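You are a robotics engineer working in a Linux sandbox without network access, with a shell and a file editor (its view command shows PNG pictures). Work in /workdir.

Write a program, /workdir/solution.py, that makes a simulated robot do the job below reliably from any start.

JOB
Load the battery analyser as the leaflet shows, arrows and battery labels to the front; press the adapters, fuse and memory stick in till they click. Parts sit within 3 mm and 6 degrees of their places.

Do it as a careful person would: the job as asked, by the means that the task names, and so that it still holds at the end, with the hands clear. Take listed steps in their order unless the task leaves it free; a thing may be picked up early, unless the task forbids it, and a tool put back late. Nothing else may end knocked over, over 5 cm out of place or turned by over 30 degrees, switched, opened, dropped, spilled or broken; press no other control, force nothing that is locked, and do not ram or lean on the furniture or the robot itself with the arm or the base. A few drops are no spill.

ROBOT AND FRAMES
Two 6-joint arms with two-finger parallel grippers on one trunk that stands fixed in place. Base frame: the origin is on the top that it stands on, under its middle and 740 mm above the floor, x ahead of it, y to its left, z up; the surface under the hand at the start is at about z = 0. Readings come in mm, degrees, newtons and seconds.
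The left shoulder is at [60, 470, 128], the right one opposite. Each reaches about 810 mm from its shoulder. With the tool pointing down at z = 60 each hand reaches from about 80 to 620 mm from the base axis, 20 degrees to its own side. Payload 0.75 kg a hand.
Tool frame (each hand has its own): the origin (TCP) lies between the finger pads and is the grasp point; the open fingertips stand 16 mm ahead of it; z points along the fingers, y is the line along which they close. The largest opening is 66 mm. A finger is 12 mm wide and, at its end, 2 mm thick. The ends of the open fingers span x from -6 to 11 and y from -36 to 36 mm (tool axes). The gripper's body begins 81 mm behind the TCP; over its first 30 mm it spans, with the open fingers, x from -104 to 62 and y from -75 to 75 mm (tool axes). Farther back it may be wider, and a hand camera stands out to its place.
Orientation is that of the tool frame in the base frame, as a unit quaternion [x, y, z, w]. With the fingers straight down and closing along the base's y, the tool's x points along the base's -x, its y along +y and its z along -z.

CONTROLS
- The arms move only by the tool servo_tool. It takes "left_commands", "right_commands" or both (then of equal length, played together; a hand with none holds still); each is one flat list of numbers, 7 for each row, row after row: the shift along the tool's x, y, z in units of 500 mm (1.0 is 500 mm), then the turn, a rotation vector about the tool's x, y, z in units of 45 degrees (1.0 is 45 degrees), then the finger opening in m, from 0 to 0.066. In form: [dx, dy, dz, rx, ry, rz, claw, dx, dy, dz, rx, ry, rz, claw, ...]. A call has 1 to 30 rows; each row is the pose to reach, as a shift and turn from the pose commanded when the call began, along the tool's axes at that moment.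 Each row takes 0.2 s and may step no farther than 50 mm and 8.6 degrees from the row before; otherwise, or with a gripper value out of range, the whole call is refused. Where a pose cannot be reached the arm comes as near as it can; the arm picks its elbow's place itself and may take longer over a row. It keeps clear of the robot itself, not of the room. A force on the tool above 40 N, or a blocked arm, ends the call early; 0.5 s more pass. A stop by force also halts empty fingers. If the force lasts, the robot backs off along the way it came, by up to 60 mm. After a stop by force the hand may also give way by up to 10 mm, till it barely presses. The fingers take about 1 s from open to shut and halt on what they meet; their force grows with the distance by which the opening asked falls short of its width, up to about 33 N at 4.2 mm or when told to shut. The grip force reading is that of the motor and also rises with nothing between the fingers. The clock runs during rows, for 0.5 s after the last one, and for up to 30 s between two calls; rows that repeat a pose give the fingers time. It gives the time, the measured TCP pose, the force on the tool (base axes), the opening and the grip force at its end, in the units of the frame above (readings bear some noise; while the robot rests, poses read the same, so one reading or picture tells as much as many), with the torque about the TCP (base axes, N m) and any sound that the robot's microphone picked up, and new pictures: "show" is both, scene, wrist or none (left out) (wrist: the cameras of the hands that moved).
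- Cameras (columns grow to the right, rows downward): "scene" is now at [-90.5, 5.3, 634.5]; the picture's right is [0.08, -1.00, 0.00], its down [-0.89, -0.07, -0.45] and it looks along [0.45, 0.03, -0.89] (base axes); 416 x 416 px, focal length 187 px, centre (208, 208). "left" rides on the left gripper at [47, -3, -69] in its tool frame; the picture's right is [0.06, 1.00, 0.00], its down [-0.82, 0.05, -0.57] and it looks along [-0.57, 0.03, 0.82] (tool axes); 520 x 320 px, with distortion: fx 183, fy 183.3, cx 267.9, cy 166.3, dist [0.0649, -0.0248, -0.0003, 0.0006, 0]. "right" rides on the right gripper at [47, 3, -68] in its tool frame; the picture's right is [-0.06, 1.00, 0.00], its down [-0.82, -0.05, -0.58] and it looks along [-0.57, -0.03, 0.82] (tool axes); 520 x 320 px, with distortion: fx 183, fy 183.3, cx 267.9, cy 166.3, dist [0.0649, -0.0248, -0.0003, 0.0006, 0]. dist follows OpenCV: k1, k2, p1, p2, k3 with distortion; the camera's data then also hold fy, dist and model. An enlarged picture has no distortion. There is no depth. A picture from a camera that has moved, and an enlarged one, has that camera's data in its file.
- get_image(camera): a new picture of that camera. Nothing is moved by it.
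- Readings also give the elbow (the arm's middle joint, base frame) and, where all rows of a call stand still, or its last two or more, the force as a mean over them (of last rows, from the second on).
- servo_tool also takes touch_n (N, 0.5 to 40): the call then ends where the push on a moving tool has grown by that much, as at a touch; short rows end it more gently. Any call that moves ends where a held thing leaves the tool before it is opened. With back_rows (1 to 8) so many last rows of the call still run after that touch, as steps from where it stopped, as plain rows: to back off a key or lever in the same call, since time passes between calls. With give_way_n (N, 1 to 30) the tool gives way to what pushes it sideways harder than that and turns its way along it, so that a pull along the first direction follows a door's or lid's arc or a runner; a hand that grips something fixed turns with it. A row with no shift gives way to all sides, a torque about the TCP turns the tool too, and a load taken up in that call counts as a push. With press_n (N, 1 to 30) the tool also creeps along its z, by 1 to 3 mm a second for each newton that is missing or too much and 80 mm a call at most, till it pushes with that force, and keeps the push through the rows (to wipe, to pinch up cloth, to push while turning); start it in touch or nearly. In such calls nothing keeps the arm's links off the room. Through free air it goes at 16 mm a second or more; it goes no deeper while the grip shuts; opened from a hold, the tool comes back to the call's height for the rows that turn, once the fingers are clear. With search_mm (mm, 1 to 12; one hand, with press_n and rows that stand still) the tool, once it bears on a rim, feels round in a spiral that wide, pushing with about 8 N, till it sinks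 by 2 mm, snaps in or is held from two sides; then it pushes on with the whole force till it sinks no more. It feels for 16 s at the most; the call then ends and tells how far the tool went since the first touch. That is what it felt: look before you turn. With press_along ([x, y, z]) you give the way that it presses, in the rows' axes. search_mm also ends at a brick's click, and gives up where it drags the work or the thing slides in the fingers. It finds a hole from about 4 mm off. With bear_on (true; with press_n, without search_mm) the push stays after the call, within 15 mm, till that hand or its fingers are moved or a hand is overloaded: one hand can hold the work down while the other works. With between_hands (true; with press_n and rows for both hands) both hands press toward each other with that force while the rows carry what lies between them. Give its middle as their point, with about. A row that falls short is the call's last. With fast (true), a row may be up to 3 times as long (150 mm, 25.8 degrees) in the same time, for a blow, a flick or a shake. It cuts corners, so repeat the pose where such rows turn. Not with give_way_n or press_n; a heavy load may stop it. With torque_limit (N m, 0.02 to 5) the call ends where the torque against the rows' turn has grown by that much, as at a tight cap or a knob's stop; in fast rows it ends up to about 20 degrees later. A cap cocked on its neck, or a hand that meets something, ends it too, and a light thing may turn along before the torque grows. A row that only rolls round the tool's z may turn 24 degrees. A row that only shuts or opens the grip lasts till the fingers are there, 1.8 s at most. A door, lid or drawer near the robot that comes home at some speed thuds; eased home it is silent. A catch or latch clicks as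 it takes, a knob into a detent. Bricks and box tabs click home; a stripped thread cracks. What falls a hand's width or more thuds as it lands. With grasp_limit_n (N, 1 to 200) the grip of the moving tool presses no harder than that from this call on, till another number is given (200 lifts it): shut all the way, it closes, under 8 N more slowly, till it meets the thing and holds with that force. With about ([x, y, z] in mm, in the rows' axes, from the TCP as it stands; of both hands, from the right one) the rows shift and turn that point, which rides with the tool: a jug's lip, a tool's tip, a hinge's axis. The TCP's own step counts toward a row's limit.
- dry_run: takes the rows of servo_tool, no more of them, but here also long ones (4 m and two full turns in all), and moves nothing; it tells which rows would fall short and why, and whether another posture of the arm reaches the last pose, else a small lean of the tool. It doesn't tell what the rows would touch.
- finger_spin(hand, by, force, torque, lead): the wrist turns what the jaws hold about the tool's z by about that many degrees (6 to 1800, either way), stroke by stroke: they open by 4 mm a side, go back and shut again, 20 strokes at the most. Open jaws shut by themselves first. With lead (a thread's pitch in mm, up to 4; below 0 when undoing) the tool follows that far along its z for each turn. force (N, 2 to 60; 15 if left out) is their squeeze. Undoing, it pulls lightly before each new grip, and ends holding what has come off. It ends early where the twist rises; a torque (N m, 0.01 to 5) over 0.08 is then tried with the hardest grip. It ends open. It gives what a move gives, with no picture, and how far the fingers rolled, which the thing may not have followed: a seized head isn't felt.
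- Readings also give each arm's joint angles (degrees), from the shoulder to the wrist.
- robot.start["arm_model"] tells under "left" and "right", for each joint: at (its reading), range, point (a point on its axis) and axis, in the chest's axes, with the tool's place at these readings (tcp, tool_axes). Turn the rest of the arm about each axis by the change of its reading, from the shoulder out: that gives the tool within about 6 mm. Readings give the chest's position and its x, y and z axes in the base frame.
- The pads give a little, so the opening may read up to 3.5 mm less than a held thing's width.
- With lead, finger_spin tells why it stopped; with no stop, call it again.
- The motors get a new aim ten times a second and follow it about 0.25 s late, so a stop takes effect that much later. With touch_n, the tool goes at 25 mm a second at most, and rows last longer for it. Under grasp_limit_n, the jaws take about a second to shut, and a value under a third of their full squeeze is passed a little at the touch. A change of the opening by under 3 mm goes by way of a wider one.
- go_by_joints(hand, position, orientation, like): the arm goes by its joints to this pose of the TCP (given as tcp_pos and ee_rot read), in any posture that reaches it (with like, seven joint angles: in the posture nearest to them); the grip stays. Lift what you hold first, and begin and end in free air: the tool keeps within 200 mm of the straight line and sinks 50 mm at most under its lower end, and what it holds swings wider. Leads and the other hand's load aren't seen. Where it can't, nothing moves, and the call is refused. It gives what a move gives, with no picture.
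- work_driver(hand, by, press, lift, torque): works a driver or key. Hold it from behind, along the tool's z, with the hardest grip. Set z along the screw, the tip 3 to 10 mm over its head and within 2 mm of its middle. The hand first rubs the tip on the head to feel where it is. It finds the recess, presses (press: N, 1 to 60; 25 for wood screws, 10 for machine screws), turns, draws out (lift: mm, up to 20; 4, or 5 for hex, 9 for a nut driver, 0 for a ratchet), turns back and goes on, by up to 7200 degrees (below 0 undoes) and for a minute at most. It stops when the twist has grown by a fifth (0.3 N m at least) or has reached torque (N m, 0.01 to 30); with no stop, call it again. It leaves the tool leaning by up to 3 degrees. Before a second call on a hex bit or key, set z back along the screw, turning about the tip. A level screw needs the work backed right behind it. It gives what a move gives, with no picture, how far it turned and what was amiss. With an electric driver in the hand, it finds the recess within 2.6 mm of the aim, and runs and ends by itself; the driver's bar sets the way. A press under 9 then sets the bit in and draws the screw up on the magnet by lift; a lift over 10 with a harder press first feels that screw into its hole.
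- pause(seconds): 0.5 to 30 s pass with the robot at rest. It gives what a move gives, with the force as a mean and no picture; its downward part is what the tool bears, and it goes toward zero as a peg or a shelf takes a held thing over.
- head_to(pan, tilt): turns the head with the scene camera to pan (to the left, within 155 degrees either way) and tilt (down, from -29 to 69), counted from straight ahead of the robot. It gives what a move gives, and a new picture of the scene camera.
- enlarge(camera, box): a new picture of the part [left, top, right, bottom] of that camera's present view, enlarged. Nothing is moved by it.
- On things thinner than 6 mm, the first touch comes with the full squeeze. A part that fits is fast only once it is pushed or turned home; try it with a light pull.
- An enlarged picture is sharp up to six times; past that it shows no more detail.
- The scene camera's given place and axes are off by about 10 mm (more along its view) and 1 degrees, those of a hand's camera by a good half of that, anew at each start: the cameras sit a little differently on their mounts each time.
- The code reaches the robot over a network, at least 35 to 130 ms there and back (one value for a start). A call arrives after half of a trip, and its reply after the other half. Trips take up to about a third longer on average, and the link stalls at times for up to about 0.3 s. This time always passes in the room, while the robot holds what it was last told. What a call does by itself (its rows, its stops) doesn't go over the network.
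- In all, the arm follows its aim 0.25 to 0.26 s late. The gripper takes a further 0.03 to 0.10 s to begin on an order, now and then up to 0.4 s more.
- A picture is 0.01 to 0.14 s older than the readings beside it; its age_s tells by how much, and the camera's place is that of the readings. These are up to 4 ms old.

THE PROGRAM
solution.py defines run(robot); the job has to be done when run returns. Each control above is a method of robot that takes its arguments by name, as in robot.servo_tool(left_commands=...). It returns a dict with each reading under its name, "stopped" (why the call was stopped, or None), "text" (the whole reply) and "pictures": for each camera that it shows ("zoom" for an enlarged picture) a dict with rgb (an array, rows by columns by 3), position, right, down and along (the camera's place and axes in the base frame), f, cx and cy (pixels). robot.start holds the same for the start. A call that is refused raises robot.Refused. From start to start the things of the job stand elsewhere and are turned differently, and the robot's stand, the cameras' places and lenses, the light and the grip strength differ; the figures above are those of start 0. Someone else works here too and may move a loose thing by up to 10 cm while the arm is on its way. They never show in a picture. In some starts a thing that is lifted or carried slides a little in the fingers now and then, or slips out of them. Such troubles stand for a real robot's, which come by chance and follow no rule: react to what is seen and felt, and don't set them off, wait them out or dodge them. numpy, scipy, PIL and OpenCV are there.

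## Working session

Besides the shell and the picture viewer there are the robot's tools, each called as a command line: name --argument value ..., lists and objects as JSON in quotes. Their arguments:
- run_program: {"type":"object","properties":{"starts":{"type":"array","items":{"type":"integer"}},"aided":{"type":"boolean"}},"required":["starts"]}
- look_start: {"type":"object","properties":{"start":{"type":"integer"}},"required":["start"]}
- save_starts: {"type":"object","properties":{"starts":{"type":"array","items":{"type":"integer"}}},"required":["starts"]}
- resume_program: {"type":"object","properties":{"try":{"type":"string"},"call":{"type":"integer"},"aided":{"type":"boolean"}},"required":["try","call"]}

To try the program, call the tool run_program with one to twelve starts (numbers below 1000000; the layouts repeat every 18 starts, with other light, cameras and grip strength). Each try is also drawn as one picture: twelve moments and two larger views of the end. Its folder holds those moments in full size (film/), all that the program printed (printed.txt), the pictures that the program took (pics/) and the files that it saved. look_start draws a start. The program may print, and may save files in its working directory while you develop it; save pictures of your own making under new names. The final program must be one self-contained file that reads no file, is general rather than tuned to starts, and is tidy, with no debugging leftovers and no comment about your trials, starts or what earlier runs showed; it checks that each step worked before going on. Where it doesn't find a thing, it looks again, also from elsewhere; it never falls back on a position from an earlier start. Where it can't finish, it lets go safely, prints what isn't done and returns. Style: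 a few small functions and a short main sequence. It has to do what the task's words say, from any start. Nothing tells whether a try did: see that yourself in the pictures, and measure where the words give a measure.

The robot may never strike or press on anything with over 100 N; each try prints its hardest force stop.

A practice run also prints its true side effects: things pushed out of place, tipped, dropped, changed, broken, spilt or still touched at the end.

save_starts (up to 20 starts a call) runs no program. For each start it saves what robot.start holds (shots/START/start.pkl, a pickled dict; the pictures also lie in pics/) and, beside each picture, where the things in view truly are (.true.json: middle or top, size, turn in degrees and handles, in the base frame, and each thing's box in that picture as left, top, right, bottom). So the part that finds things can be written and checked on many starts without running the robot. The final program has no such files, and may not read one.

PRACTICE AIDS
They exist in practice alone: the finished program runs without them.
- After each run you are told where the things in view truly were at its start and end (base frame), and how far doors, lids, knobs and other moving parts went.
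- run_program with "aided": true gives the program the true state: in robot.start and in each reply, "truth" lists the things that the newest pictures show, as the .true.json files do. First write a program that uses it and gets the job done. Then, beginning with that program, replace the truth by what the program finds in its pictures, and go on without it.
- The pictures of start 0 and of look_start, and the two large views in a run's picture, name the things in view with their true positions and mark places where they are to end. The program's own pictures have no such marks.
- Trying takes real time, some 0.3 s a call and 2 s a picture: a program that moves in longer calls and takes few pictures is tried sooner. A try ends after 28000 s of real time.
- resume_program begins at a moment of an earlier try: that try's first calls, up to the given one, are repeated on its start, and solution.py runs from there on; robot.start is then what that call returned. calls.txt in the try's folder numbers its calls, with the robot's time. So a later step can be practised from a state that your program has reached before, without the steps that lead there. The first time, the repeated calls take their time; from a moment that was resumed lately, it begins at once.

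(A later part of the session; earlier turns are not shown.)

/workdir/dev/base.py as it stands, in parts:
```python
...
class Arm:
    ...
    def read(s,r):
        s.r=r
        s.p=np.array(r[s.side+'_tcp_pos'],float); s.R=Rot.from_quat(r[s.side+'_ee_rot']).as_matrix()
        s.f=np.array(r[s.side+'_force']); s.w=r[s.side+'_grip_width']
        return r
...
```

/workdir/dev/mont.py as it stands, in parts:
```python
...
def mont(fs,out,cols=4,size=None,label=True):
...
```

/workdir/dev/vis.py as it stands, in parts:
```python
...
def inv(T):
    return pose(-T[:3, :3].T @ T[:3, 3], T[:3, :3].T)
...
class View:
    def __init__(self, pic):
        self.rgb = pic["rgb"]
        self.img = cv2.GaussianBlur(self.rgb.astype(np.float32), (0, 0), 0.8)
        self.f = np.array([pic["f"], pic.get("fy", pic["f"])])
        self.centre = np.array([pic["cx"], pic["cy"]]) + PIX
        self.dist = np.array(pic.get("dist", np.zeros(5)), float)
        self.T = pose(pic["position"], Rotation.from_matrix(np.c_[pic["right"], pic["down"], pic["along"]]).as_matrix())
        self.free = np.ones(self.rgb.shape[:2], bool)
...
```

View /workdir/view/a.png

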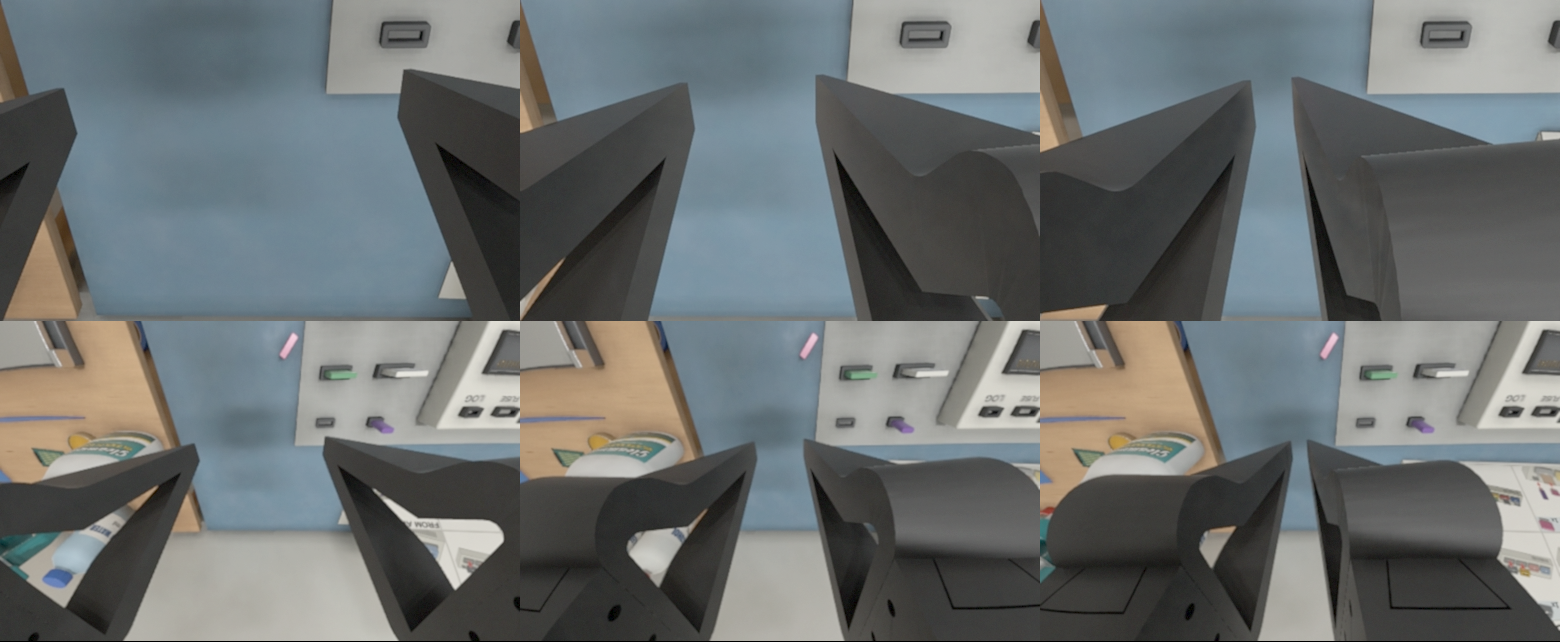

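```bash
mkdir -p /workdir/src; cd /workdir; cat > src/a_geometry.py <<'E'
"""Loads the battery analyser: adapters, batteries, fuse and memory stick, in the leaflet's order.

Lengths are in mm, angles in degrees, poses are 4x4 matrices (often stacked). The world frame lies on
the table under the middle of the analyser, x toward its back, y toward bay 1. Every camera is placed
in it by fitting the analyser's outline to its picture, so the job does not rest on the arms' readings.
"""
import itertools
from collections import namedtuple

import cv2
import numpy as np
from numpy.linalg import inv, norm
from scipy.optimize import least_squares
from scipy.spatial.transform import Rotation


class Setback(Exception):
    """A step did not work; the part is looked for again and tried anew."""


# ---------------------------------------------------------------- poses

X, Y, Z = np.eye(3)


def pose(shift=(0, 0, 0), spin=(0, 0, 0)):
    """The pose with this shift and rotation vector."""
    shift, spin = np.broadcast_arrays(np.asarray(shift, float), np.asarray(spin, float))
    T = np.zeros(shift.shape[:-1] + (4, 4))
    turns = Rotation.from_rotvec(np.radians(spin.reshape(-1, 3))).as_matrix()
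    T[..., :3, :3], T[..., :3, 3], T[..., 3, 3] = turns.reshape(shift.shape + (3,)), shift, 1
    return T


def turn(axis, degrees):
    return pose(spin=np.multiply.outer(degrees, axis))


def twist(T):
    """A pose as six numbers: shift and rotation vector."""
    spin = Rotation.from_matrix(T[..., :3, :3].reshape(-1, 3, 3)).as_rotvec(degrees=True)
    return np.concatenate([T[..., :3, 3], spin.reshape(T.shape[:-2] + (3,))], -1)


def about(pivot, twists):
    """The motions that these twists are in the pivot's frame."""
    return pivot @ pose(twists[..., :3], twists[..., 3:]) @ inv(pivot)


def apply(T, points):
    moved = np.asarray(points, float) @ np.swapaxes(T[..., :3, :3], -1, -2)
    return moved + (T[..., None, :3, 3] if np.ndim(points) > 1 else T[..., :3, 3])


def unit(v):
    return v / np.maximum(norm(v, axis=-1, keepdims=True), 1e-9)


def grid(*axes):
    """All combinations of the given values, one to a row."""
    return np.stack(np.meshgrid(*axes, indexing="ij"), -1).reshape(-1, len(axes)).astype(float)


def span(reach, step):
    return np.arange(-reach, reach + step / 2, step)


# ---------------------------------------------------------------- shapes

DARK, LIGHT, ANY = 1, -1, 0      # how a thing shows against what lies round it
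EDGE = np.dtype([("point", float, 3), ("along", float, 3), ("face", float, 3), ("other", float, 3),
                 ("radius", float), ("shade", float), ("length", float), ("printed", bool), ("crease", bool)])
# solids: six planes each; skin: points and normals on the faces; edges: samples of what a camera sees
Shape = namedtuple("Shape", "solids skin edges")


def join(*shapes):
    return Shape(*(np.concatenate(field) for field in zip(*shapes)))


def moved(T, shape):
    edges = shape.edges.copy()
    edges["point"] = apply(T, edges["point"])
    for name in ("along", "face", "other"):
        edges[name] = edges[name] @ T[:3, :3].T
    skin = np.c_[apply(T, shape.skin[:, :3]), shape.skin[:, 3:] @ T[:3, :3].T]
    return Shape(shape.solids @ inv(T), skin, edges)


def edge(a, b, face, other, shade, radius=0.0, printed=False, crease=False):
    length = norm(b - a) - 2 * radius - 1.0
    count = int(np.clip(length / 3.0, 3, 24)) if length > 0.5 else 0
    along = unit(b - a)
    return np.array([((a + b) / 2 + along * length * ((i + 0.5) / count - 0.5), along, face, other, radius, shade,
                      length / count, printed, crease) for i in range(count)], EDGE)


def wedge(z0, foot, z1, top, shade=None, radius=0.0, standing=False, crease=False, gap=8.0):
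    """A solid between two level rectangles (x0, x1, y0, y1); with a shade its edges are looked for."""
    corners = np.array([[[(r[i], r[2 + j], z) for r, z in ((foot, z0), (top, z1))] for j in (0, 1)]
                        for i in (0, 1)], float)
    planes, skin, edges = {}, [], [np.zeros(0, EDGE)]
    for axis, side in itertools.product(range(3), (0, 1)):
        (a, b), (c, d) = corners.take(side, axis)
        normal = unit(np.cross(d - a, c - b))
        normal *= np.sign(normal[axis]) * (2 * side - 1)
        planes[axis, side] = np.r_[normal, -normal @ a]
        counts = [int(max(norm(e), norm(f)) / gap) + 2 for e, f in ((b - a, d - c), (c - a, d - b))]
        s, t = grid(*(np.linspace(0, 1, min(n, 24)) for n in counts)).T[:, :, None]
        points = (a + (b - a) * s) * (1 - t) + (c + (d - c) * s) * t
        skin.append(np.c_[points, np.tile(normal, (len(points), 1))])
    for one, two in itertools.combinations(planes, 2):
        if shade is not None and one[0] != two[0]:
            a, b = corners.take(two[1], two[0]).take(one[1], one[0])
            rounding = 0.0 if standing and two == (2, 0) else radius
            edges.append(edge(a, b, planes[one][:3], planes[two][:3], shade, rounding, crease=crease))
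    return Shape(np.array([list(planes.values())]), np.vstack(skin), np.concatenate(edges))


def rectangle(x, y, depth, width):
    return x - depth / 2, x + depth / 2, y - width / 2, y + width / 2


def box(x, y, depth, width, z0, z1, shade=None, radius=0.0, **options):
    outline = rectangle(x, y, depth, width)
    return wedge(z0, outline, z1, outline, shade, radius, **options)


def print_on_top(corners, z, shade):
    """A flat figure that faces up; its corners run anticlockwise."""
    points = np.c_[corners, np.full(len(corners), z)]
    edges = [edge(a, b, Z, unit(np.cross(b - a, Z)), shade, printed=True)
             for a, b in zip(points, np.roll(points, -1, 0))]
    return Shape(np.zeros((0, 6, 4)), np.zeros((0, 6)), np.concatenate(edges))


def patch(x, y, depth, width, z, shade):
    x0, x1, y0, y1 = rectangle(x, y, depth, width)
    return print_on_top([(x0, y0), (x1, y0), (x1, y1), (x0, y1)], z, shade)


def clearance(points, solids):
    """The least distance of the points from the solids, below zero inside one."""
    heights = points @ solids[:, :, :3].reshape(-1, 3).T + solids[:, :, 3].ravel()
    return heights.reshape(points.shape[:-1] + (-1, 6)).max(-1).min((-1, -2))


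def hidden(points, eye, solids):
    """Which of the points a solid hides from the eye."""
    here = np.einsum("pk,snk->psn", points, solids[:, :, :3]) + solids[:, :, 3] + 0.5
    drop = here - (solids[:, :, :3] @ eye + solids[:, :, 3] + 0.5)
    crossing = here / np.where(np.abs(drop) < 1e-9, 1e-9, drop)
    enter = np.where(drop > -1e-9, crossing, 0).max(-1)
    leave = np.where(drop > -1e-9, 1, crossing).min(-1)
    return (np.maximum(enter, 0) < np.minimum(leave, 1)).any(-1)
E
cat > src/c_vision.py <<'E'


# ---------------------------------------------------------------- fitting shapes to pictures

Outline = namedtuple("Outline", "points along out shade weight")
Fit = namedtuple("Fit", "pose quality info")


class View:
    """A picture and the pose of its camera."""

    def __init__(self, picture, camera):
        self.camera = camera
        self.image = cv2.GaussianBlur(picture["rgb"].astype(np.float32), (0, 0), 0.8)
        self.size = np.array(self.image.shape[1::-1])
        self.focal = np.array([picture["f"], picture.get("fy", picture["f"])])
        self.centre = np.array([picture["cx"], picture["cy"]]) - 0.5
        self.lens = picture.get("dist", (0, 0, 0, 0, 0))

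    @property
    def eye(self):
        return self.camera[:3, 3]

    def project(self, points):
        local = apply(inv(self.camera), points)
        xy = np.clip(local[..., :2] / np.maximum(local[..., 2:], 1e-3), -1.8, 1.8)
        r2 = np.minimum((xy ** 2).sum(-1, keepdims=True), 3.0)
        k1, k2, p1, p2, _ = self.lens
        skew = 2 * xy * (xy @ [p2, p1])[..., None] + r2 * [p2, p1]
        return (xy * (1 + k1 * r2 + k2 * r2 * r2) + skew) * self.focal + self.centre

    def ray(self, pixel):
        return self.camera[:3, :3] @ unit(np.r_[(pixel - self.centre) / self.focal, 1])

    def pixels_per_mm(self, point):
        return self.focal[0] / norm(point - self.eye, axis=-1)

    def shows(self, points, solids):
        pixels = self.project(points)
        shown = ((pixels > 3) & (pixels < self.size - 4)).all(-1) & ((points - self.eye) @ self.camera[:3, 2] > 10)
        shown[shown] = ~hidden(points[shown], self.eye, solids)
        return shown

    def slopes(self, blur):
        """The slopes of the log brightness per channel, across and down, in units of the blur."""
        smooth = cv2.GaussianBlur(np.log(self.image + 15), (0, 0), blur)
        return [slope * blur for slope in np.gradient(smooth, axis=(1, 0))]


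def sample(image, pixels):
    pixels = pixels.astype(np.float32)
    return cv2.remap(image, pixels[..., 0], pixels[..., 1], cv2.INTER_LINEAR, borderMode=cv2.BORDER_REPLICATE)


def read_camera(picture):
    camera = pose(picture["position"])
    camera[:3, :3] = Rotation.from_matrix(np.c_[picture["right"], picture["down"], picture["along"]]).as_matrix()
    return camera


def outline(view, shape, others):
    """The edge samples of a shape, given in the world frame, that the view should show."""
    e = shape.edges
    sight = unit(view.eye - e["point"])
    first, second = (sight * e["face"]).sum(1), (sight * e["other"]).sum(1)
    crease = e["crease"] & (first > 0.1) & (second > 0.1)
    keep = np.where(e["printed"], first > 0.2, crease | (first * second < 0))
    keep[keep] = view.shows(e["point"][keep], np.concatenate([shape.solids, others]))
    e, sight, crease = e[keep], sight[keep], crease[keep]
    corner = np.where(e["printed"][:, None], e["other"], e["face"] + e["other"])
    across = np.cross(e["along"], sight)
    out = unit(across) * np.sign((across * corner).sum(1))[:, None]
    points = e["point"] + e["radius"][:, None] * (np.where(crease[:, None], unit(corner), out) - corner)
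    weight = np.minimum(e["length"] * norm(across, axis=1) * view.pixels_per_mm(points) / 4, 1.5)
    return Outline(points, e["along"], out, np.where(crease, ANY, e["shade"]), weight * np.where(crease, 0.4, 1))


def image_lines(view, line, motion):
    """Pixels, tangents and outward normals of an outline after a motion."""
    pixels, ahead, outside = (view.project(apply(motion, line.points + 0.1 * d)) for d in (0, line.along, line.out))
    tangent = unit(ahead - pixels)
    normal = tangent[:, ::-1] * [1, -1]
    return pixels, tangent, normal * np.sign(((outside - pixels) * normal).sum(1))[:, None]


def contrast(steps, shade):
    """How strong colour steps are in the sense that the shade asks for."""
    return np.where(shade == ANY, np.sqrt((steps ** 2).mean(-1)), steps.mean(-1) * shade)


def match(view, line, motion, reach):
    """For each sample: pixels to the likeliest edge within reach, trust in it, and pixels per mm of motion."""
    pixels, tangent, normal = image_lines(view, line, motion)
    offsets = span(reach + 2, 1)
    across = pixels[:, None] + offsets[:, None] * normal[:, None]
    profile = np.mean([sample(view.image, across + d * tangent[:, None]) for d in (-1.5, 0, 1.5)], 0)
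    step = np.maximum(contrast(profile[:, 2:] - profile[:, :-2], line.shade[:, None]), 0)
    before, here, after = step[:, :-2], step[:, 1:-1], step[:, 2:]
    strength = here / (profile[:, 2:-2].mean(-1) + 15) * ((here >= before) & (here > after) & (here > 2))
    best = np.arange(len(pixels)), (np.sqrt(strength) * np.exp(-0.5 * (offsets[2:-2] / reach) ** 2)).argmax(1)
    bend = np.minimum(before[best] - 2 * here[best] + after[best], -1e-6)
    offset = offsets[2:-2][best[1]] + np.clip(0.5 * (before[best] - after[best]) / bend, -0.5, 0.5)
    points = apply(motion, line.points)
    rates = np.stack([((view.project(points + 0.1 * axis) - pixels) * normal).sum(1) / 0.1 for axis in (X, Y, Z)], 1)
    return offset, np.minimum(strength[best] / 0.15, 1) * line.weight, rates, points


def fit(views, shape, T, pivot, sigma, others, start=np.zeros(6), reaches=(8, 5, 3, 2, 2)):
    """Refines the pose T of a shape on the views' edges. Sigma is its doubt, in the pivot's frame."""
    prior, total = np.diag(1 / np.asarray(sigma, float) ** 2), np.array(start, float)
    for n, reach in enumerate(reaches):
        if n % 2 == 0:
            drawn = about(pivot, total)
            lines = [(view, outline(view, moved(drawn @ T, shape), others)) for view in views]
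            lines = [(view, line) for view, line in lines if len(line.points) > 3]
            if not lines:
                return Fit(T, 0.0, prior)
        motion = about(pivot, total) @ inv(drawn)
        offset, trust, rates, points = map(np.concatenate, zip(*(match(*each, motion, reach) for each in lines)))
        rates = rates @ pivot[:3, :3]
        J = np.c_[rates, np.radians(np.cross(apply(inv(pivot), points) - total[:3], rates))]
        change = np.zeros(6)
        for scale in reach / np.array([1, 2, 3, 4, 4]):
            weights = trust / (1 + ((offset - J @ change) / scale) ** 2) ** 2 / (2 * scale) ** 2
            info = J.T @ (J * weights[:, None]) + prior
            change = np.linalg.solve(info, J.T @ (weights * offset) - prior @ total)
        spin = twist(pose(spin=change[3:]) @ pose(spin=total[3:]))[3:]
        total = np.r_[total[:3] + change[:3], spin]
    agreed = (trust * np.exp(-0.5 * (offset - J @ change) ** 2)).sum()
    return Fit(about(pivot, total) @ T, agreed / (sum(line.weight.sum() for _, line in lines) + 2), info)


def edge_scores(view, slopes, line, motions, most=150):
    """How well an outline lies on the picture's edges after each of the motions."""
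    if len(line.points) < 4:
        return np.zeros(len(motions))
    line = Outline(*(field[::len(line.points) // most + 1] for field in line))
    normal = image_lines(view, line, pose())[2].astype(np.float32)
    pixels = view.project(apply(motions, line.points))
    steps = sample(slopes[0], pixels) * normal[:, :1] + sample(slopes[1], pixels) * normal[:, 1:]
    return np.clip(contrast(steps, line.shade) / 0.12, -0.3, 1) @ line.weight / line.weight.sum()


def best_apart(scores, places, gap, count):
    """The indices of the highest scores whose places lie at least a gap apart."""
    scores, chosen = scores.copy(), []
    while len(chosen) < count and np.isfinite(scores.max()):
        chosen.append(scores.argmax())
        scores[norm(places - places[chosen[-1]], axis=1) < gap] = -np.inf
    return chosen


def search(views, shape, T, pivot, sigma, others, twists, blur):
    """Tries all these twists of the pose T and refines the best few."""
    scores = sum(edge_scores(view, view.slopes(blur), outline(view, moved(T, shape), others), about(pivot, twists))
                 for view in views)
    starts = [np.zeros(6)] + [twists[i] for i in best_apart(scores, twists / sigma, 0.8, 3)]
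    return max((fit(views, shape, T, pivot, sigma, others, start) for start in starts), key=lambda f: f.quality)
E
cat > src/b_things.py <<'E'


# ---------------------------------------------------------------- the things of the job

BOARD_TOP, BODY_TOP = 8.0, 60.0
BAYS = [(-22.0, y) for y in (112.5, 37.5, -37.5, -112.5)]
FUSE_SOCKET, LOG_SOCKET = (48.0, -85.0), (48.0, -135.0)
FUSE_HOLDER, STICK_HOLDER = (75.0, -320.0), (75.0, -235.0)
# colour: width, height, holder
BATTERIES = {"white": (39, 56, (0, -235)), "black": (50, 66, (-75, -320)),
             "green": (34, 53, (0, -320)), "orange": (44, 61, (-75, -235))}


def socket(place, depth, width, z0, z1):
    return box(*place, depth, width, z0, z1, DARK, 2.6, standing=True)


ANALYSER = join(
    box(0, 0, 150, 330, BOARD_TOP, BODY_TOP),
    patch(46, 0, 39, 105.7, BODY_TOP, DARK), patch(46, 0, 31.7, 98, BODY_TOP, LIGHT),
    *(socket(bay, 48.1, 66.1, BODY_TOP, 69.8) for bay in BAYS),
    socket(FUSE_SOCKET, 14, 30, BODY_TOP, 70), socket(LOG_SOCKET, 14, 22, BODY_TOP, 72),
    socket(FUSE_HOLDER, 16.3, 32.2, BOARD_TOP, 18), socket(STICK_HOLDER, 16.3, 24.1, BOARD_TOP, 20),
    *(socket(holder, 18.2, width + 10.2, BOARD_TOP, 25) for width, _, holder in BATTERIES.values()))
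GROUND = join(box(0, 0, 240, 740, -50, BOARD_TOP), box(0, 0, 3000, 3000, -50, 0)).solids
NOTHING = np.zeros((0, 6, 4))
E
cat > dev/lib.py <<'E'
import glob,sys,pickle,time,json,os
sys.path.insert(0,'/workdir/dev')
from mont import mont
for _f in sorted(glob.glob('/workdir/src/[a-y]_*.py')): exec(compile(open(_f).read(),_f,'exec'))
np.set_printoptions(precision=2,suppress=True,linewidth=200)
def draw(view,shape,others=NOTHING,scale=2,img=None,col=(0,255,0),gamma=.7):
    if img is None: img=cv2.resize((255*(view.image/255.)**gamma).astype('uint8'),None,fx=scale,fy=scale,interpolation=cv2.INTER_CUBIC)
    line=outline(view,shape,others)
    if len(line.points)>0:
        off,tr,_,_=match(view,line,pose(),3)
        for p,o,w in zip(view.project(line.points),off,tr/line.weight):
            cv2.circle(img,tuple(np.round(((p+.5)*scale-.5)*16).astype(int)),14,col if abs(o)<1 and w>.3 else (255,0,255),-1,cv2.LINE_AA,4)
    return img
def crop(img,view,P,half,scale):
    u,v=(view.project(np.array(P,float))*scale).astype(int); h=int(half*view.pixels_per_mm(np.array(P,float))*scale)
    pad=np.pad(img,((h+2000,h+2000),(h+2000,h+2000),(0,0))) if not(h<u<img.shape[1]-h and h<v<img.shape[0]-h) else None
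    if pad is None: return img[v-h:v+h,u-h:u+h]
    u=int(np.clip(u,-2000,img.shape[1]+1999)); v=int(np.clip(v,-2000,img.shape[0]+1999))
    return pad[v+2000:v+2000+2*h,u+2000:u+2000+2*h].copy()
E
cat dev/mont.py; cat dev/cal3.py | head -50; cat dev/cal2.py
```

```text
import sys
from PIL import Image, ImageDraw
def mont(fs,out,cols=4,size=None,label=True):
    ims=[Image.open(f).convert('RGB') if isinstance(f,str) else Image.fromarray(f) for f in fs]
    if size: ims=[i.resize((size,int(i.height*size/i.width)),Image.LANCZOS) for i in ims]
    w=max(i.width for i in ims); h=max(i.height for i in ims)
    W=Image.new('RGB',(w*min(cols,len(ims)),h*((len(ims)+cols-1)//cols)))
    for k,i in enumerate(ims):
        W.paste(i,(w*(k%cols),h*(k//cols)))
        if label and isinstance(fs[k],str): ImageDraw.Draw(W).text((w*(k%cols)+2,h*(k//cols)+2),fs[k].replace('runs/','').replace('/pics/',' ').replace('.png','')[-30:],fill=(255,255,0))
    W.save(out)
if __name__=='__main__':
    mont(sys.argv[4:],sys.argv[1],int(sys.argv[2]),int(sys.argv[3]) or None)
import sys,pickle; sys.path.insert(0,'dev')
from vis import *
from base import fk,ik
from cal1 import model
from scipy.optimize import least_squares
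np.set_printoptions(precision=2,suppress=True,linewidth=200)
G=pickle.load(open('dev/G.pkl','rb')); B=model(G)
data=pickle.load(open('dev/cal1.pkl','rb')); A=pose([317,1,0]); out=[]
for s,d,T,q,M in data:
    if q<.5: continue
    v=View(d['pics'][0]); v.free=M
    T,q,n=fit(v,T,B,[100,100,100,10,10,10],(3,2,2))
    r=d['r']; side=d['side']; H=pose(r[side+'_tcp_pos'],Rotation.from_quat(r[side+'_ee_rot']).as_matrix())
    out.append(dict(s=s,side=side,cam=A@inv(T),read=v.T,H=H,q=q,n=n,small=len(d['pics'])==1,f=r[side+'_force']))
pickle.dump(out,open('dev/cal3.pkl','wb'))
import sys,pickle; sys.path.insert(0,'dev')
from vis import *
import vis
from cal1 import G,model
from mont import mont
np.set_printoptions(precision=2,suppress=True,linewidth=200)
data=pickle.load(open('dev/cal1.pkl','rb'))
V=[]
for s,d,T,q,M in data:
    if len(d['pics'])==2 and q>0.5:
        v=View(d['pics'][0]); v.free=M; z=View(d['pics'][1])
        h,w=z.free.shape; uu,vv=np.meshgrid(np.arange(w),np.arange(h)); P=np.dstack([(uu-z.centre[0])/z.f[0],(vv-z.centre[1])/z.f[1],np.ones_like(uu)])
        uv=v.project(P).astype('f4'); z.free=cv2.remap(M.astype('uint8'),uv[...,0],uv[...,1],cv2.INTER_NEAREST)>0
        V.append([s,d['side'],[v,z],T])
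free=[k for k in G if k not in('board','cz','cx','cl','cp','cw','ly')]
def point(B,S,eye):
    out=np.zeros((len(S),3))
    for n in np.unique(S[:,10]).astype(int):
        b=B[n]; m=S[:,10]==n; s=S[m]; k=s[:,11].astype(int); r=np.where(b.foot&(((k==0)&(s[:,13]<0))|((k==1)&(s[:,12]<0))),0,b.radius); P=np.zeros((len(s),3)); i=np.arange(len(s))
        P[i,(k+1)%3]=s[:,12]*(b.half[(k+1)%3]-r); P[i,(k+2)%3]=s[:,13]*(b.half[(k+2)%3]-r); P[i,k]=s[:,14]*(b.half[k]-b.radius-1)
        out[m]=b.centre+P+s[:,6:9]*r[:,None]
    return out
cams=sorted({(v[0],v[1]) for v in V})
for it,reach in enumerate((4,3,3,2,2,2)):
    B=model(G); Bs=[model({**G,k:G[k]+0.01}) for k in free]; ng=len(free); nc=8*len(cams)
    N=ng+nc+6*len(V); H=np.zeros((N,N)); g=np.zeros(N); R=[]
    for a,(s,side,views,T) in enumerate(V):
        for zi,v in enumerate(views):
            S=samples(v,T,B)
            if len(S)<5: continue
            Pc,uv,t,n=normals(v,T,S); off,w=match(v,uv,t,n,S[:,9],reach*(1+zi)); J=jacobian(v,T,S,Pc,n)
            Jg=np.array([((point(b,S,None)-S[:,:3])*J[:,:3]).sum(1)/0.01 for b in Bs]).T
            Jc=np.zeros((len(S),8)); Jc[:,zi*4:zi*4+4]=np.c_[n,((uv-v.centre)*n).sum(1)/100,np.where(S[:,9]>0,1,-1)]
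            W=w/(1+(off/(reach*.3*(1+zi)))**2)**2/(1+zi)
            c=cams.index((s,side))
            idx=np.r_[np.arange(ng),ng+8*c+np.arange(8),ng+nc+6*a+np.arange(6)]; JJ=np.c_[Jg,Jc,J]
            H[np.ix_(idx,idx)]+=JJ.T@(JJ*W[:,None]); g[idx]+=JJ.T@(W*off); R+=list(off[w>.5]/(1+zi))
    reg=np.r_[np.full(ng,.05),np.tile([1e6,1e6,1e6,1e6,.1,.1,.1,1e6] if it<5 else [.1]*8,len(cams)),np.full(6*len(V),1e-3)]
    d=np.linalg.solve(H+np.diag(reg),g)
    if it<5:
        for k,x in zip(free,d): G[k]+=x
        for a in range(len(V)): V[a][3]=V[a][3]@untwist(d[ng+nc+6*a:][:6])
    print(it,np.median(np.abs(R)),np.mean(np.abs(R)<.5))
    if it>=4: print(d[ng:ng+nc].reshape(-1,8)); print({k:round(float(G[k]+(d[free.index(k)] if it==5 else 0)),2) for k in free})
mont([draw(V[i][2][1],V[i][3],model(G),1) for i in (1,4,12,19,22,26)],'view/a.png',3)
pickle.dump(G,open('dev/G.pkl','wb'))
```

```bash
cd /workdir; cat > src/d_kinematics.py <<'E'


# ---------------------------------------------------------------- the arms' build

SHOULDERS = {"left": np.array([60.0, 470.0, 128.0]), "right": np.array([60.0, -470.0, 128.0])}
UPPER_ARM, FOREARM, HAND = np.array([59.6, 0.0, 300.0]), 300.0, 199.7
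JOINT_RANGE = np.array([(-120, 120), (-100, 66), (26, 170), (-120, 120), (20, 122), (-170, 170)]).T
PLAY = np.array([0.21, 0.68, 0.40, 0.12, 0.24, 0.21])     # by how much friction holds a joint behind its aim
OPEN = 66.0
FINGERTIP = np.array([3.0, 0.0, 15.5])
DOWN = turn(Y, 180)


def forward(joints):
    """The tool's pose, seen from the shoulder."""
    q = np.moveaxis(joints, -1, 0)
    return (turn(Z, q[0]) @ turn(Y, q[1]) @ pose(UPPER_ARM) @ turn(Y, q[2] - 90) @ pose(FOREARM * X)
            @ turn(X, q[3]) @ turn(Y, q[4]) @ turn(X, q[5]) @ turn(Y, 90) @ pose(HAND * Z))


def backward(T):
    """The joint angles for a tool pose; beyond reach they fall outside JOINT_RANGE."""
    def angle(a, b, opposite):
        return np.degrees(np.arccos(np.clip((a * a + b * b - opposite ** 2) / (2 * a * b), -1, 1)))

    def bearing(y, x):
        return np.degrees(np.arctan2(y, x))

    x, y, z = np.moveaxis(apply(T, -HAND * Z), -1, 0)
    upper, reach, kink = norm(UPPER_ARM), np.sqrt(x * x + y * y + z * z), bearing(UPPER_ARM[0], UPPER_ARM[2])
    waist = bearing(y, x)
    shoulder = bearing(np.hypot(x, y), z) - angle(upper, reach, FOREARM) - kink
    elbow = 180 - angle(upper, FOREARM, reach) + kink
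    M = turn(Y, 90 - shoulder - elbow) @ turn(Z, -waist) @ T @ turn(Y, -90)
    return np.stack([waist, shoulder, elbow, bearing(M[..., 1, 0], -M[..., 2, 0]),
                     bearing(np.hypot(M[..., 1, 0], M[..., 2, 0]), M[..., 0, 0]),
                     bearing(M[..., 0, 1], M[..., 0, 2])], -1)


def joint_room(joints):
    """How far the tightest joint is from the end of its range."""
    return np.minimum(joints - JOINT_RANGE[0], JOINT_RANGE[1] - joints).min(-1)
E
cat > dev/t1.py <<'E'
exec(open('/workdir/dev/lib.py').read())
def finger(p):
    a=(p[0],p[1],p[2],p[3]); return join(wedge(-20,a,15.5,(p[6],9,p[4],p[5]),DARK),wedge(-45,(-30,26,5,27),-20,(a[0]-.6,a[1]+.6,a[2]-.6,a[3]+.6)))
MIR=np.diag([1.,-1,1,1])
def fingers(p,w):
    f=moved(pose(Y*w/2),finger(p)); return join(f,moved(MIR,f))
V=[]
for s in (10,4):
    D=pickle.load(open(f'runs/007_start{s}/data.pkl','rb'))
    for d in D[1:]:
        if d['tag']=='finger':
            r=d['r']; sd=d['side']; H=pose(r[sd+'_tcp_pos'],Rotation.from_quat(r[sd+'_ee_rot']).as_rotvec(degrees=True))
            q=backward(pose(-SHOULDERS[sd])@H); 
            assert np.abs(pose(SHOULDERS[sd])@forward(q)-H).max()<1e-6
            V.append(((s,sd),r[sd+'_grip_width'],[View(p,inv(H)@read_camera(p)) for p in d['pics']]))
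cams=sorted({v[0] for v in V}); p=np.array([-17,17,3.8,17,0,2,-3.])
piv=pose(FINGERTIP); M={}
for c,w,vs in V:
    if c not in M:
        t=time.time(); f=search(vs[:1],fingers(p,w),pose(),piv,[6,6,6,.5,.5,.7],NOTHING,np.pad(grid(span(12,1.5),span(12,1.5),span(12,3)),((0,0),(0,3))),2)
        M[c]=twist(inv(piv)@f.pose@piv); print(c,M[c],f.quality,time.time()-t)
for it in range(8):
    N=7+6*len(cams); H=np.zeros((N,N)); g=np.zeros(N); R=[]
    for c,w,vs in V:
        T=about(piv,M[c]); sh=moved(T,fingers(p,w))
        for v in vs:
            tag=sh.edges.copy(); tag['shade']=np.arange(len(tag))+10
            idx=(outline(v,sh._replace(edges=tag),NOTHING).shade-10).astype(int)
            line=outline(v,sh,NOTHING); off,tr,rates,P=match(v,line,pose(),8 if it<4 else 4)
            Jp=[]
            for k in range(7):
                e=moved(T,fingers(p+1e-4*np.eye(7)[k],w)).edges['point']
                Jp.append(((e[idx]-sh.edges['point'][idx])*rates).sum(1)/1e-4)
            J=np.c_[np.array(Jp).T,rates,np.radians(np.cross(P-FINGERTIP-M[c][:3],rates))]
            W=tr/(1+(off/(4 if it<4 else 1.5))**2)**2; ii=np.r_[np.arange(7),7+6*cams.index(c)+np.arange(6)]
            H[np.ix_(ii,ii)]+=J.T@(J*W[:,None]); g[ii]+=J.T@(W*off); R+=list(off[tr>.3])
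    reg=np.r_[np.full(7,.05),np.tile([.01,.01,.01,4,4,4],len(cams))]
    x0=np.r_[np.zeros(7),np.concatenate([M[c] for c in cams])]
    d=np.linalg.solve(H+np.diag(reg),g-reg*x0); p+=d[:7]
    for i,c in enumerate(cams): M[c]+=d[7+6*i:][:6]
    print(np.median(np.abs(R)),p)
for c in cams: print(c,M[c],'mount err',twist(inv(about(piv,M[c]))@[v for v in V if v[0]==c][0][2][0].camera)[:3]-twist([v for v in V if v[0]==c][0][2][0].camera)[:3])
mont([draw(vs[1],moved(about(piv,M[c]),fingers(p,w)),scale=1) for c,w,vs in V[:6]]+[draw(vs[0],moved(about(piv,M[c]),fingers(p,w)),scale=1) for c,w,vs in V[8::3]],'view/a.png',3)
E
python3 dev/t1.py; python3 dev/cal4.py | tail -30
```

```text
(10, 'right') [ 5.35 -3.48  0.34 -0.1   0.23  0.02] 0.7656166972469893 0.2624332904815674
(10, 'left') [-1.23  0.31 -4.46 -0.    0.26  0.08] 0.8254344502820805 0.20937538146972656
(4, 'right') [-4.89 -2.23 -4.22 -0.05  0.17  0.17] 0.8259114975024091 0.22998952865600586
(4, 'left') [10.6   1.33  0.29  0.09  0.13 -0.2 ] 0.7538422858789975 0.21843457221984863
0.9046018142970111 [-17.    14.87   4.1   18.77  -0.06   2.    -1.76]
0.2726832902464077 [-13.85  16.06   3.57  17.62  -0.08   1.71  -0.98]
0.20574116839414233 [-13.99  15.96   3.61  17.74  -0.08   1.55  -1.01]
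0.20393197655113848 [-13.96  15.96   3.59  17.74  -0.07   1.55  -1.01]
0.1942618195442076 [-13.83  15.98   3.55  17.69  -0.07   1.56  -1.01]
0.18760141304904432 [-13.79  15.99   3.53  17.66  -0.07   1.56  -1.01]
0.1870185914169562 [-13.78  16.     3.52  17.64  -0.07   1.56  -1.01]
0.18735253979252503 [-13.77  16.     3.52  17.64  -0.07   1.56  -1.01]
(4, 'left') [ 9.29  1.15  6.93  0.54  0.24 -0.25] mount err [-8.91 -1.81 -6.74]
(4, 'right') [-6.68 -2.09  1.42 -0.02 -0.28  0.37] mount err [ 6.3   1.8  -1.66]
(10, 'left') [-2.81  0.22  1.21 -0.52 -0.   -0.27] mount err [ 2.81  0.77 -1.23]
(10, 'right') [ 3.87 -3.31  6.77 -0.64  0.   -0.03] mount err [-3.87  4.34 -6.69]
    [-0.17  1.29 -0.06  0.02  0.53 -0.15] [ 0.89  0.34 -0.27  0.14  0.54  0.04]
    [-0.17  1.16 -0.08  0.02  0.67 -0.12] [ 0.98  0.43 -0.2   0.14  0.53  0.03]
    [-0.16  0.99 -0.71  0.03  1.69  0.06] [ 0.86  0.12 -0.26  0.16  0.47  0.03]
    [-0.16  0.95 -0.72  0.03  1.7   0.07] [ 0.95  0.18 -0.25  0.15  0.49  0.04]
    [-0.17  0.94 -0.74  0.03  1.69  0.06] [ 0.89  0.19 -0.26  0.17  0.52  0.04]
    [-0.18  0.86 -0.71  0.02  1.52  0.06] [ 0.83  0.37 -0.49  0.17  0.46  0.04]
    [-0.17  0.85 -0.72  0.01  1.38  0.08] [ 0.91  0.35 -0.52  0.15  0.47  0.05]
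    [-0.17  0.83 -0.69  0.01  1.26  0.07] [ 0.86  0.4  -0.57  0.15  0.43  0.03]
    [-0.2   0.84 -0.25  0.03  0.43 -0.01] [ 0.76  0.47 -0.3   0.12  0.47  0.03]
5 left offsets 14 rms [1.01 0.9  2.51 0.47 0.47 0.22] 
     [-0.15  0.81 -1.31  2.3   2.54  4.4  -2.16 -3.44  8.67  0.08 -0.09  0.12  0.   -0.   -0.   -0.    0.    0.    0.   -0.    0.  ]
5 left +grav 14 rms [0.8  0.89 2.06 0.51 0.44 0.25] 
     [-0.12  2.19 -0.34  2.25  2.52  4.43 -1.54 -3.43  7.97 -0.04 -0.14  0.12  0.   -1.14 -1.91 -2.22  7.27  0.    0.   -0.    0.  ]
5 left +base 14 rms [0.63 0.51 1.98 0.44 0.45 0.16] 
     [-0.85  0.65  1.42  2.23  1.99  3.73 -1.28 -3.59  9.03 -0.14 -0.32  0.1  -0.   -0.75 -1.67  4.29  3.3  -0.    8.8  -2.47  2.72]
small [-0.19  0.45 -0.42 -0.26 -0.24 -0.05] [0.4  1.37 0.27 0.08 0.27 0.02] [1.49 3.98 1.02 0.35 0.91 0.08]
10 right offsets 15 rms [0.89 0.61 0.4  0.27 0.7  0.17] 
     [ 0.72 -0.52  0.74 -0.98 -1.39 -2.06 -4.06  4.19 -5.88  0.55 -0.27 -0.06  0.    0.   -0.   -0.   -0.   -0.   -0.   -0.   -0.  ]
10 right +grav 15 rms [0.88 0.63 0.36 0.26 0.69 0.17] 
     [ 0.74 -0.94  1.51 -1.01 -1.45 -2.03 -4.05  4.13 -6.    0.51 -0.22 -0.06  0.    0.4  -1.2  -1.93 -1.53 -0.   -0.    0.   -0.  ]
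10 right +base 15 rms [0.79 0.59 0.36 0.25 0.69 0.17] 
     [ 0.55 -0.81  1.16 -1.02 -1.14 -2.22 -4.08  4.08 -7.31  0.48 -0.16 -0.06 -0.    0.36 -1.32 -3.89 -1.94  0.   -1.7   0.29 -2.92]
small [ 0.1   0.   -0.37  0.16 -0.2   0.06] [0.17 0.12 0.13 0.04 0.06 0.02] [0.79 0.58 0.68 0.19 0.25 0.07]
10 left offsets 14 rms [0.49 0.33 0.96 0.15 0.24 0.09] 
     [ 0.81 -0.48  0.43 -2.45 -0.39 -0.51  3.21  1.32 -0.71  0.61 -0.03 -0.01 -0.   -0.   -0.    0.   -0.    0.    0.    0.   -0.  ]
10 left +grav 14 rms [0.46 0.34 0.95 0.15 0.22 0.09] 
     [ 0.81 -0.09  0.21 -2.44 -0.37 -0.51  3.3   1.3  -0.9   0.6  -0.05 -0.01  0.   -0.33  0.31  0.19 -0.23 -0.    0.    0.    0.  ]
10 left +base 14 rms [0.42 0.32 0.96 0.15 0.22 0.09] 
     [ 0.76  0.17  0.07 -2.46 -0.41 -0.56  3.17  1.22 -0.63  0.58 -0.06 -0.02  0.   -0.4   0.3   0.57 -0.53 -0.   -0.16  1.12  0.83]
small [ 0.01  0.04 -0.51 -0.21  0.1  -0.03] [0.44 0.16 0.25 0.03 0.22 0.02] [1.89 0.91 1.43 0.14 0.8  0.09]
```

View /workdir/view/a.png

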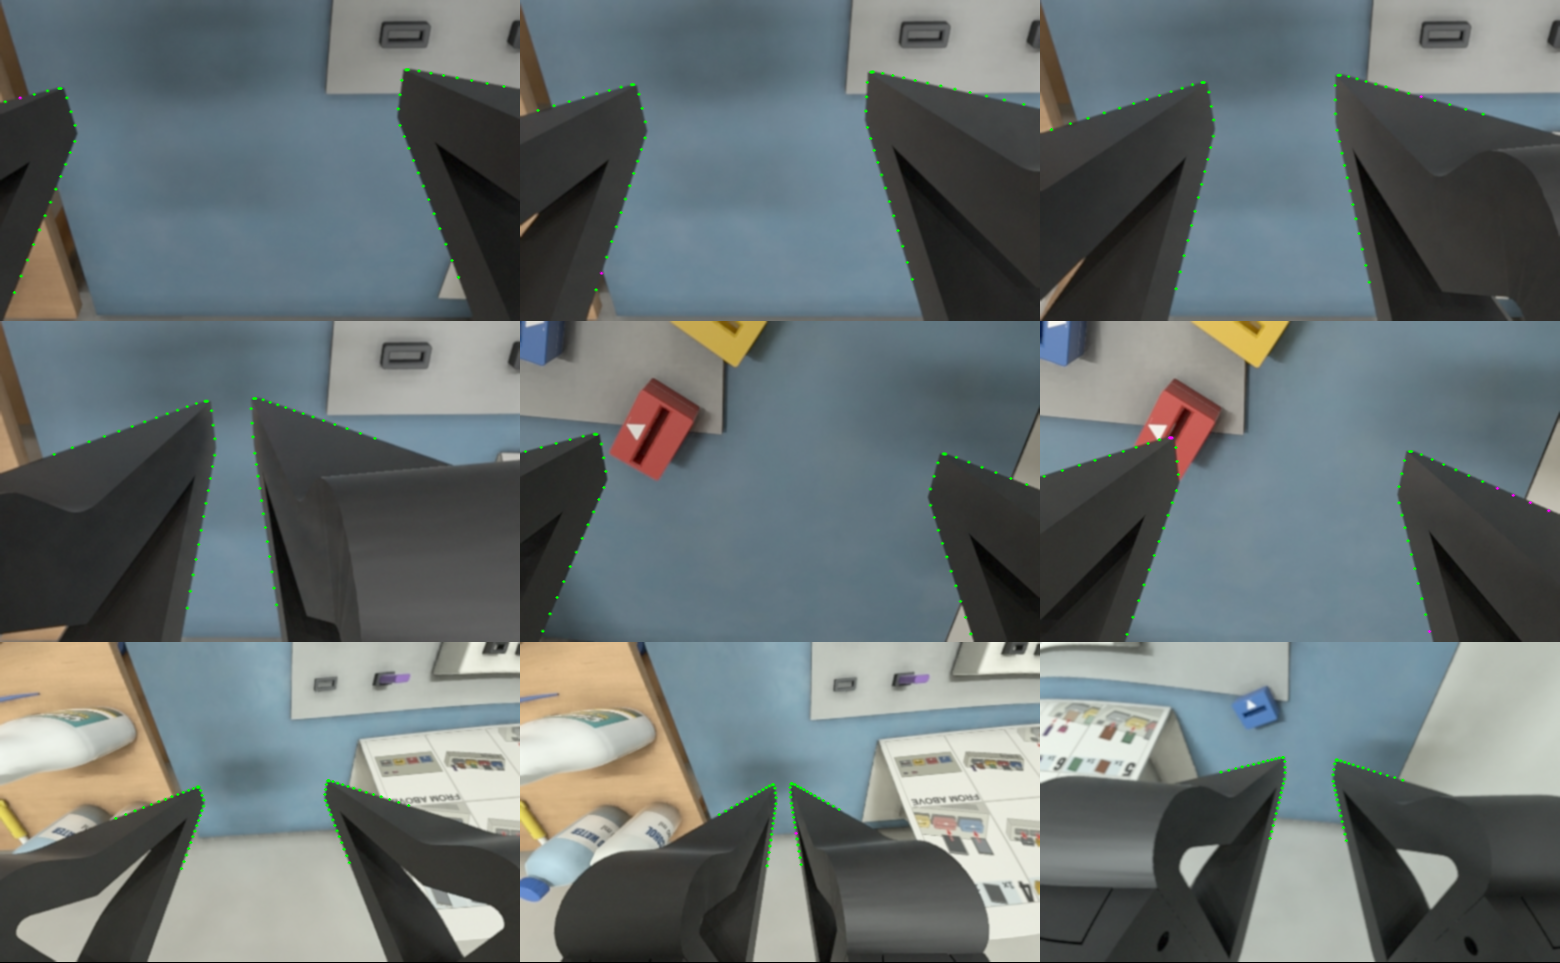

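```bash
cd /workdir; cat > dev/t2.py <<'E'
exec(open('/workdir/dev/lib.py').read())
ims=[]
def rect(v,T,origin,ex,ey,hx,hy,k=8):
    a,b=np.meshgrid(np.arange(-hx*k,hx*k)/k+.5/k,np.arange(-hy*k,hy*k)/k+.5/k)
    P=origin+a[...,None]*ex+b[...,None]*ey
    im=(255*(cv2.remap(v.raw,*np.moveaxis(v.project(apply(T,P)).astype('f4'),-1,0),cv2.INTER_CUBIC)/255.)**.7).astype('uint8')
    for x in range(-hx+hx%5,hx,5):
        for y in range(-hy+hy%5,hy,5): cv2.circle(im,((x+hx)*k,(y+hy)*k),1 if (x or y) else 3,(0,255,0),-1)
    return im
for s in (10,4):
    D=pickle.load(open(f'runs/007_start{s}/data.pkl','rb')); TR=D[0]['truth']
    A=pose(np.array(TR['battery analyser']['centre'])*[1,1,0])
    pics=D[0]['pics']; vs=[View(p,inv(A)@read_camera(p)) for p in pics]
    for v,p in zip(vs,pics): v.raw=p['rgb']
    t=time.time()
    f=search(vs[1:2],ANALYSER,pose(),pose(),[30,30,30,2,2,2],NOTHING,np.pad(grid(span(40,3),span(40,3)),((0,0),(0,4))),2)
    f=fit(vs[1:],ANALYSER,f.pose,pose(),[30,30,30,2,2,2],NOTHING)
    print(twist(f.pose),f.quality,time.time()-t)
    for v in vs: v.camera=inv(f.pose)@v.camera
    for n in TR:
        if 'adapter' in n:
            t=TR[n]
            if s==4 and len(ims)>=8: break
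            T=inv(A)@pose(t['centre'],Z*(t['yaw_deg' if 'yaw_deg' in t else [k for k in t if 'turn' in k or 'yaw' in k][0]]+90)); piv=T; T=T@pose(-14*Z)
            for r in (1,1.5,2,2.5,3):
                sh=box(0,0,40,58,0,28,ANY,r,crease=True)
                v=min(vs[2:],key=lambda v:norm(v.project(T[:3,3])-208))
                g=fit([v],sh,T,piv,[1,1,1,8,8,2],NOTHING,reaches=(12,8,5,3,2,2))
                print(n,r,round(g.quality,2),twist(inv(piv)@g.pose@pose(14*Z)))
            ims.append(rect(v,fit([v],box(0,0,40,58,0,28,ANY,2,crease=True),T,piv,[1,1,1,8,8,2],NOTHING,reaches=(12,8,5,3,2,2)).pose,28*Z,-Y,-X,32,24,6))
print(t)
mont(ims,'view/a.png',4)
E
python3 dev/t2.py 2>&1 | tail -45
```

```text
[-2.68 18.88 18.45  0.59 -0.    1.54] 0.8943945217639981 0.5187702178955078
blue adapter 1 0.9 [ 0.43 -0.11  0.05  0.6   0.62  0.  ]
blue adapter 1.5 0.85 [ 0.43 -0.07  0.05  1.04  0.83  0.33]
blue adapter 2 0.75 [0.28 0.11 0.11 1.58 1.26 0.47]
blue adapter 2.5 0.64 [-0.02  0.19  0.3   1.85  2.54 -0.3 ]
blue adapter 3 0.57 [-0.41  0.17  0.45  1.58  4.11 -0.67]
red adapter 1 0.9 [-0.4  -0.15 -0.2  -0.32 -1.04 -0.14]
red adapter 1.5 0.89 [-0.37 -0.01 -0.08 -0.49 -1.51 -0.29]
red adapter 2 0.8 [-0.16 -0.09  0.03 -0.78 -2.11 -0.65]
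red adapter 2.5 0.71 [-0.06 -0.15  0.2  -0.91 -2.66 -0.75]
red adapter 3 0.63 [ 0.12 -0.08  0.28 -0.89 -3.21 -0.74]
yellow adapter 1 0.91 [ 0.28 -0.49 -0.22  0.86 -0.24  0.15]
yellow adapter 1.5 0.87 [ 0.22 -0.44 -0.1   1.25 -0.33  0.08]
yellow adapter 2 0.79 [ 0.22 -0.32  0.01  1.6  -0.13  0.04]
yellow adapter 2.5 0.71 [ 0.25 -0.18  0.09  1.94  0.62  0.13]
yellow adapter 3 0.64 [ 0.22 -0.06  0.15  2.31  0.9   0.05]
grey adapter 1 0.76 [ 0.28  0.64 -0.02  7.29  4.37  0.55]
grey adapter 1.5 0.74 [0.24 0.69 0.08 6.97 4.78 0.37]
grey adapter 2 0.7 [0.22 0.76 0.09 6.47 4.88 0.17]
grey adapter 2.5 0.62 [ 0.18  0.21 -0.01  3.57  4.38  0.82]
grey adapter 3 0.58 [0.18 0.08 0.02 2.79 4.17 0.69]
[ 6.02 -6.24 -0.14 -0.24  0.28  0.16] 0.9046117913702856 0.5743954181671143
blue adapter 1 0.71 [-0.64  0.16 -0.6   4.55  9.16  0.5 ]
blue adapter 1.5 0.69 [-0.57  0.21 -0.48  4.6   8.87  0.4 ]
blue adapter 2 0.63 [-0.76  0.28 -0.64  4.27  3.41  0.11]
blue adapter 2.5 0.62 [-0.76  0.36 -0.61  4.65  1.29  0.08]
blue adapter 3 0.61 [-0.62  0.4  -0.48  4.74  0.93  0.  ]
red adapter 1 0.87 [-0.17 -0.02 -0.25 -1.96 11.05 -0.3 ]
red adapter 1.5 0.85 [-0.25  0.08 -0.1  -2.01  9.85 -0.35]
red adapter 2 0.74 [-0.3   0.11 -0.19 -1.61  4.65  0.05]
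red adapter 2.5 0.7 [-0.34  0.22 -0.16 -1.5  -0.11  0.23]
red adapter 3 0.61 [-0.12  0.18 -0.02 -1.75  0.24  0.17]
yellow adapter 1 0.95 [-0.25  0.02 -0.02 -0.21 -1.06  0.25]
yellow adapter 1.5 0.92 [-0.34  0.07  0.01 -0.02 -1.05  0.27]
yellow adapter 2 0.84 [-0.54  0.07 -0.21 -0.11 -0.56  0.29]
yellow adapter 2.5 0.79 [-0.51  0.11 -0.17 -0.   -0.86  0.29]
yellow adapter 3 0.72 [ 0.56  0.08  0.41 -0.19 -4.48  0.22]
grey adapter 1 0.84 [ 1.89  0.21 -0.43 -5.61  7.02 -0.01]
grey adapter 1.5 0.84 [ 1.89  0.27 -0.35 -5.47  6.99 -0.03]
grey adapter 2 0.84 [ 1.88  0.32 -0.3  -5.15  6.91 -0.07]
grey adapter 2.5 0.79 [ 1.86  0.1  -0.35 -1.67  6.85 -0.3 ]
grey adapter 3 0.8 [ 1.85  0.09 -0.28  0.18  6.75 -0.42]
{'name': 'grey adapter', 'centre': [88.0, 162.0, 20.0], 'size': [58.0, 40.0, 28.0], 'yaw': 65.0, 'tilt': 13, 'foot_top_z': [0.0, 41.0]}
```

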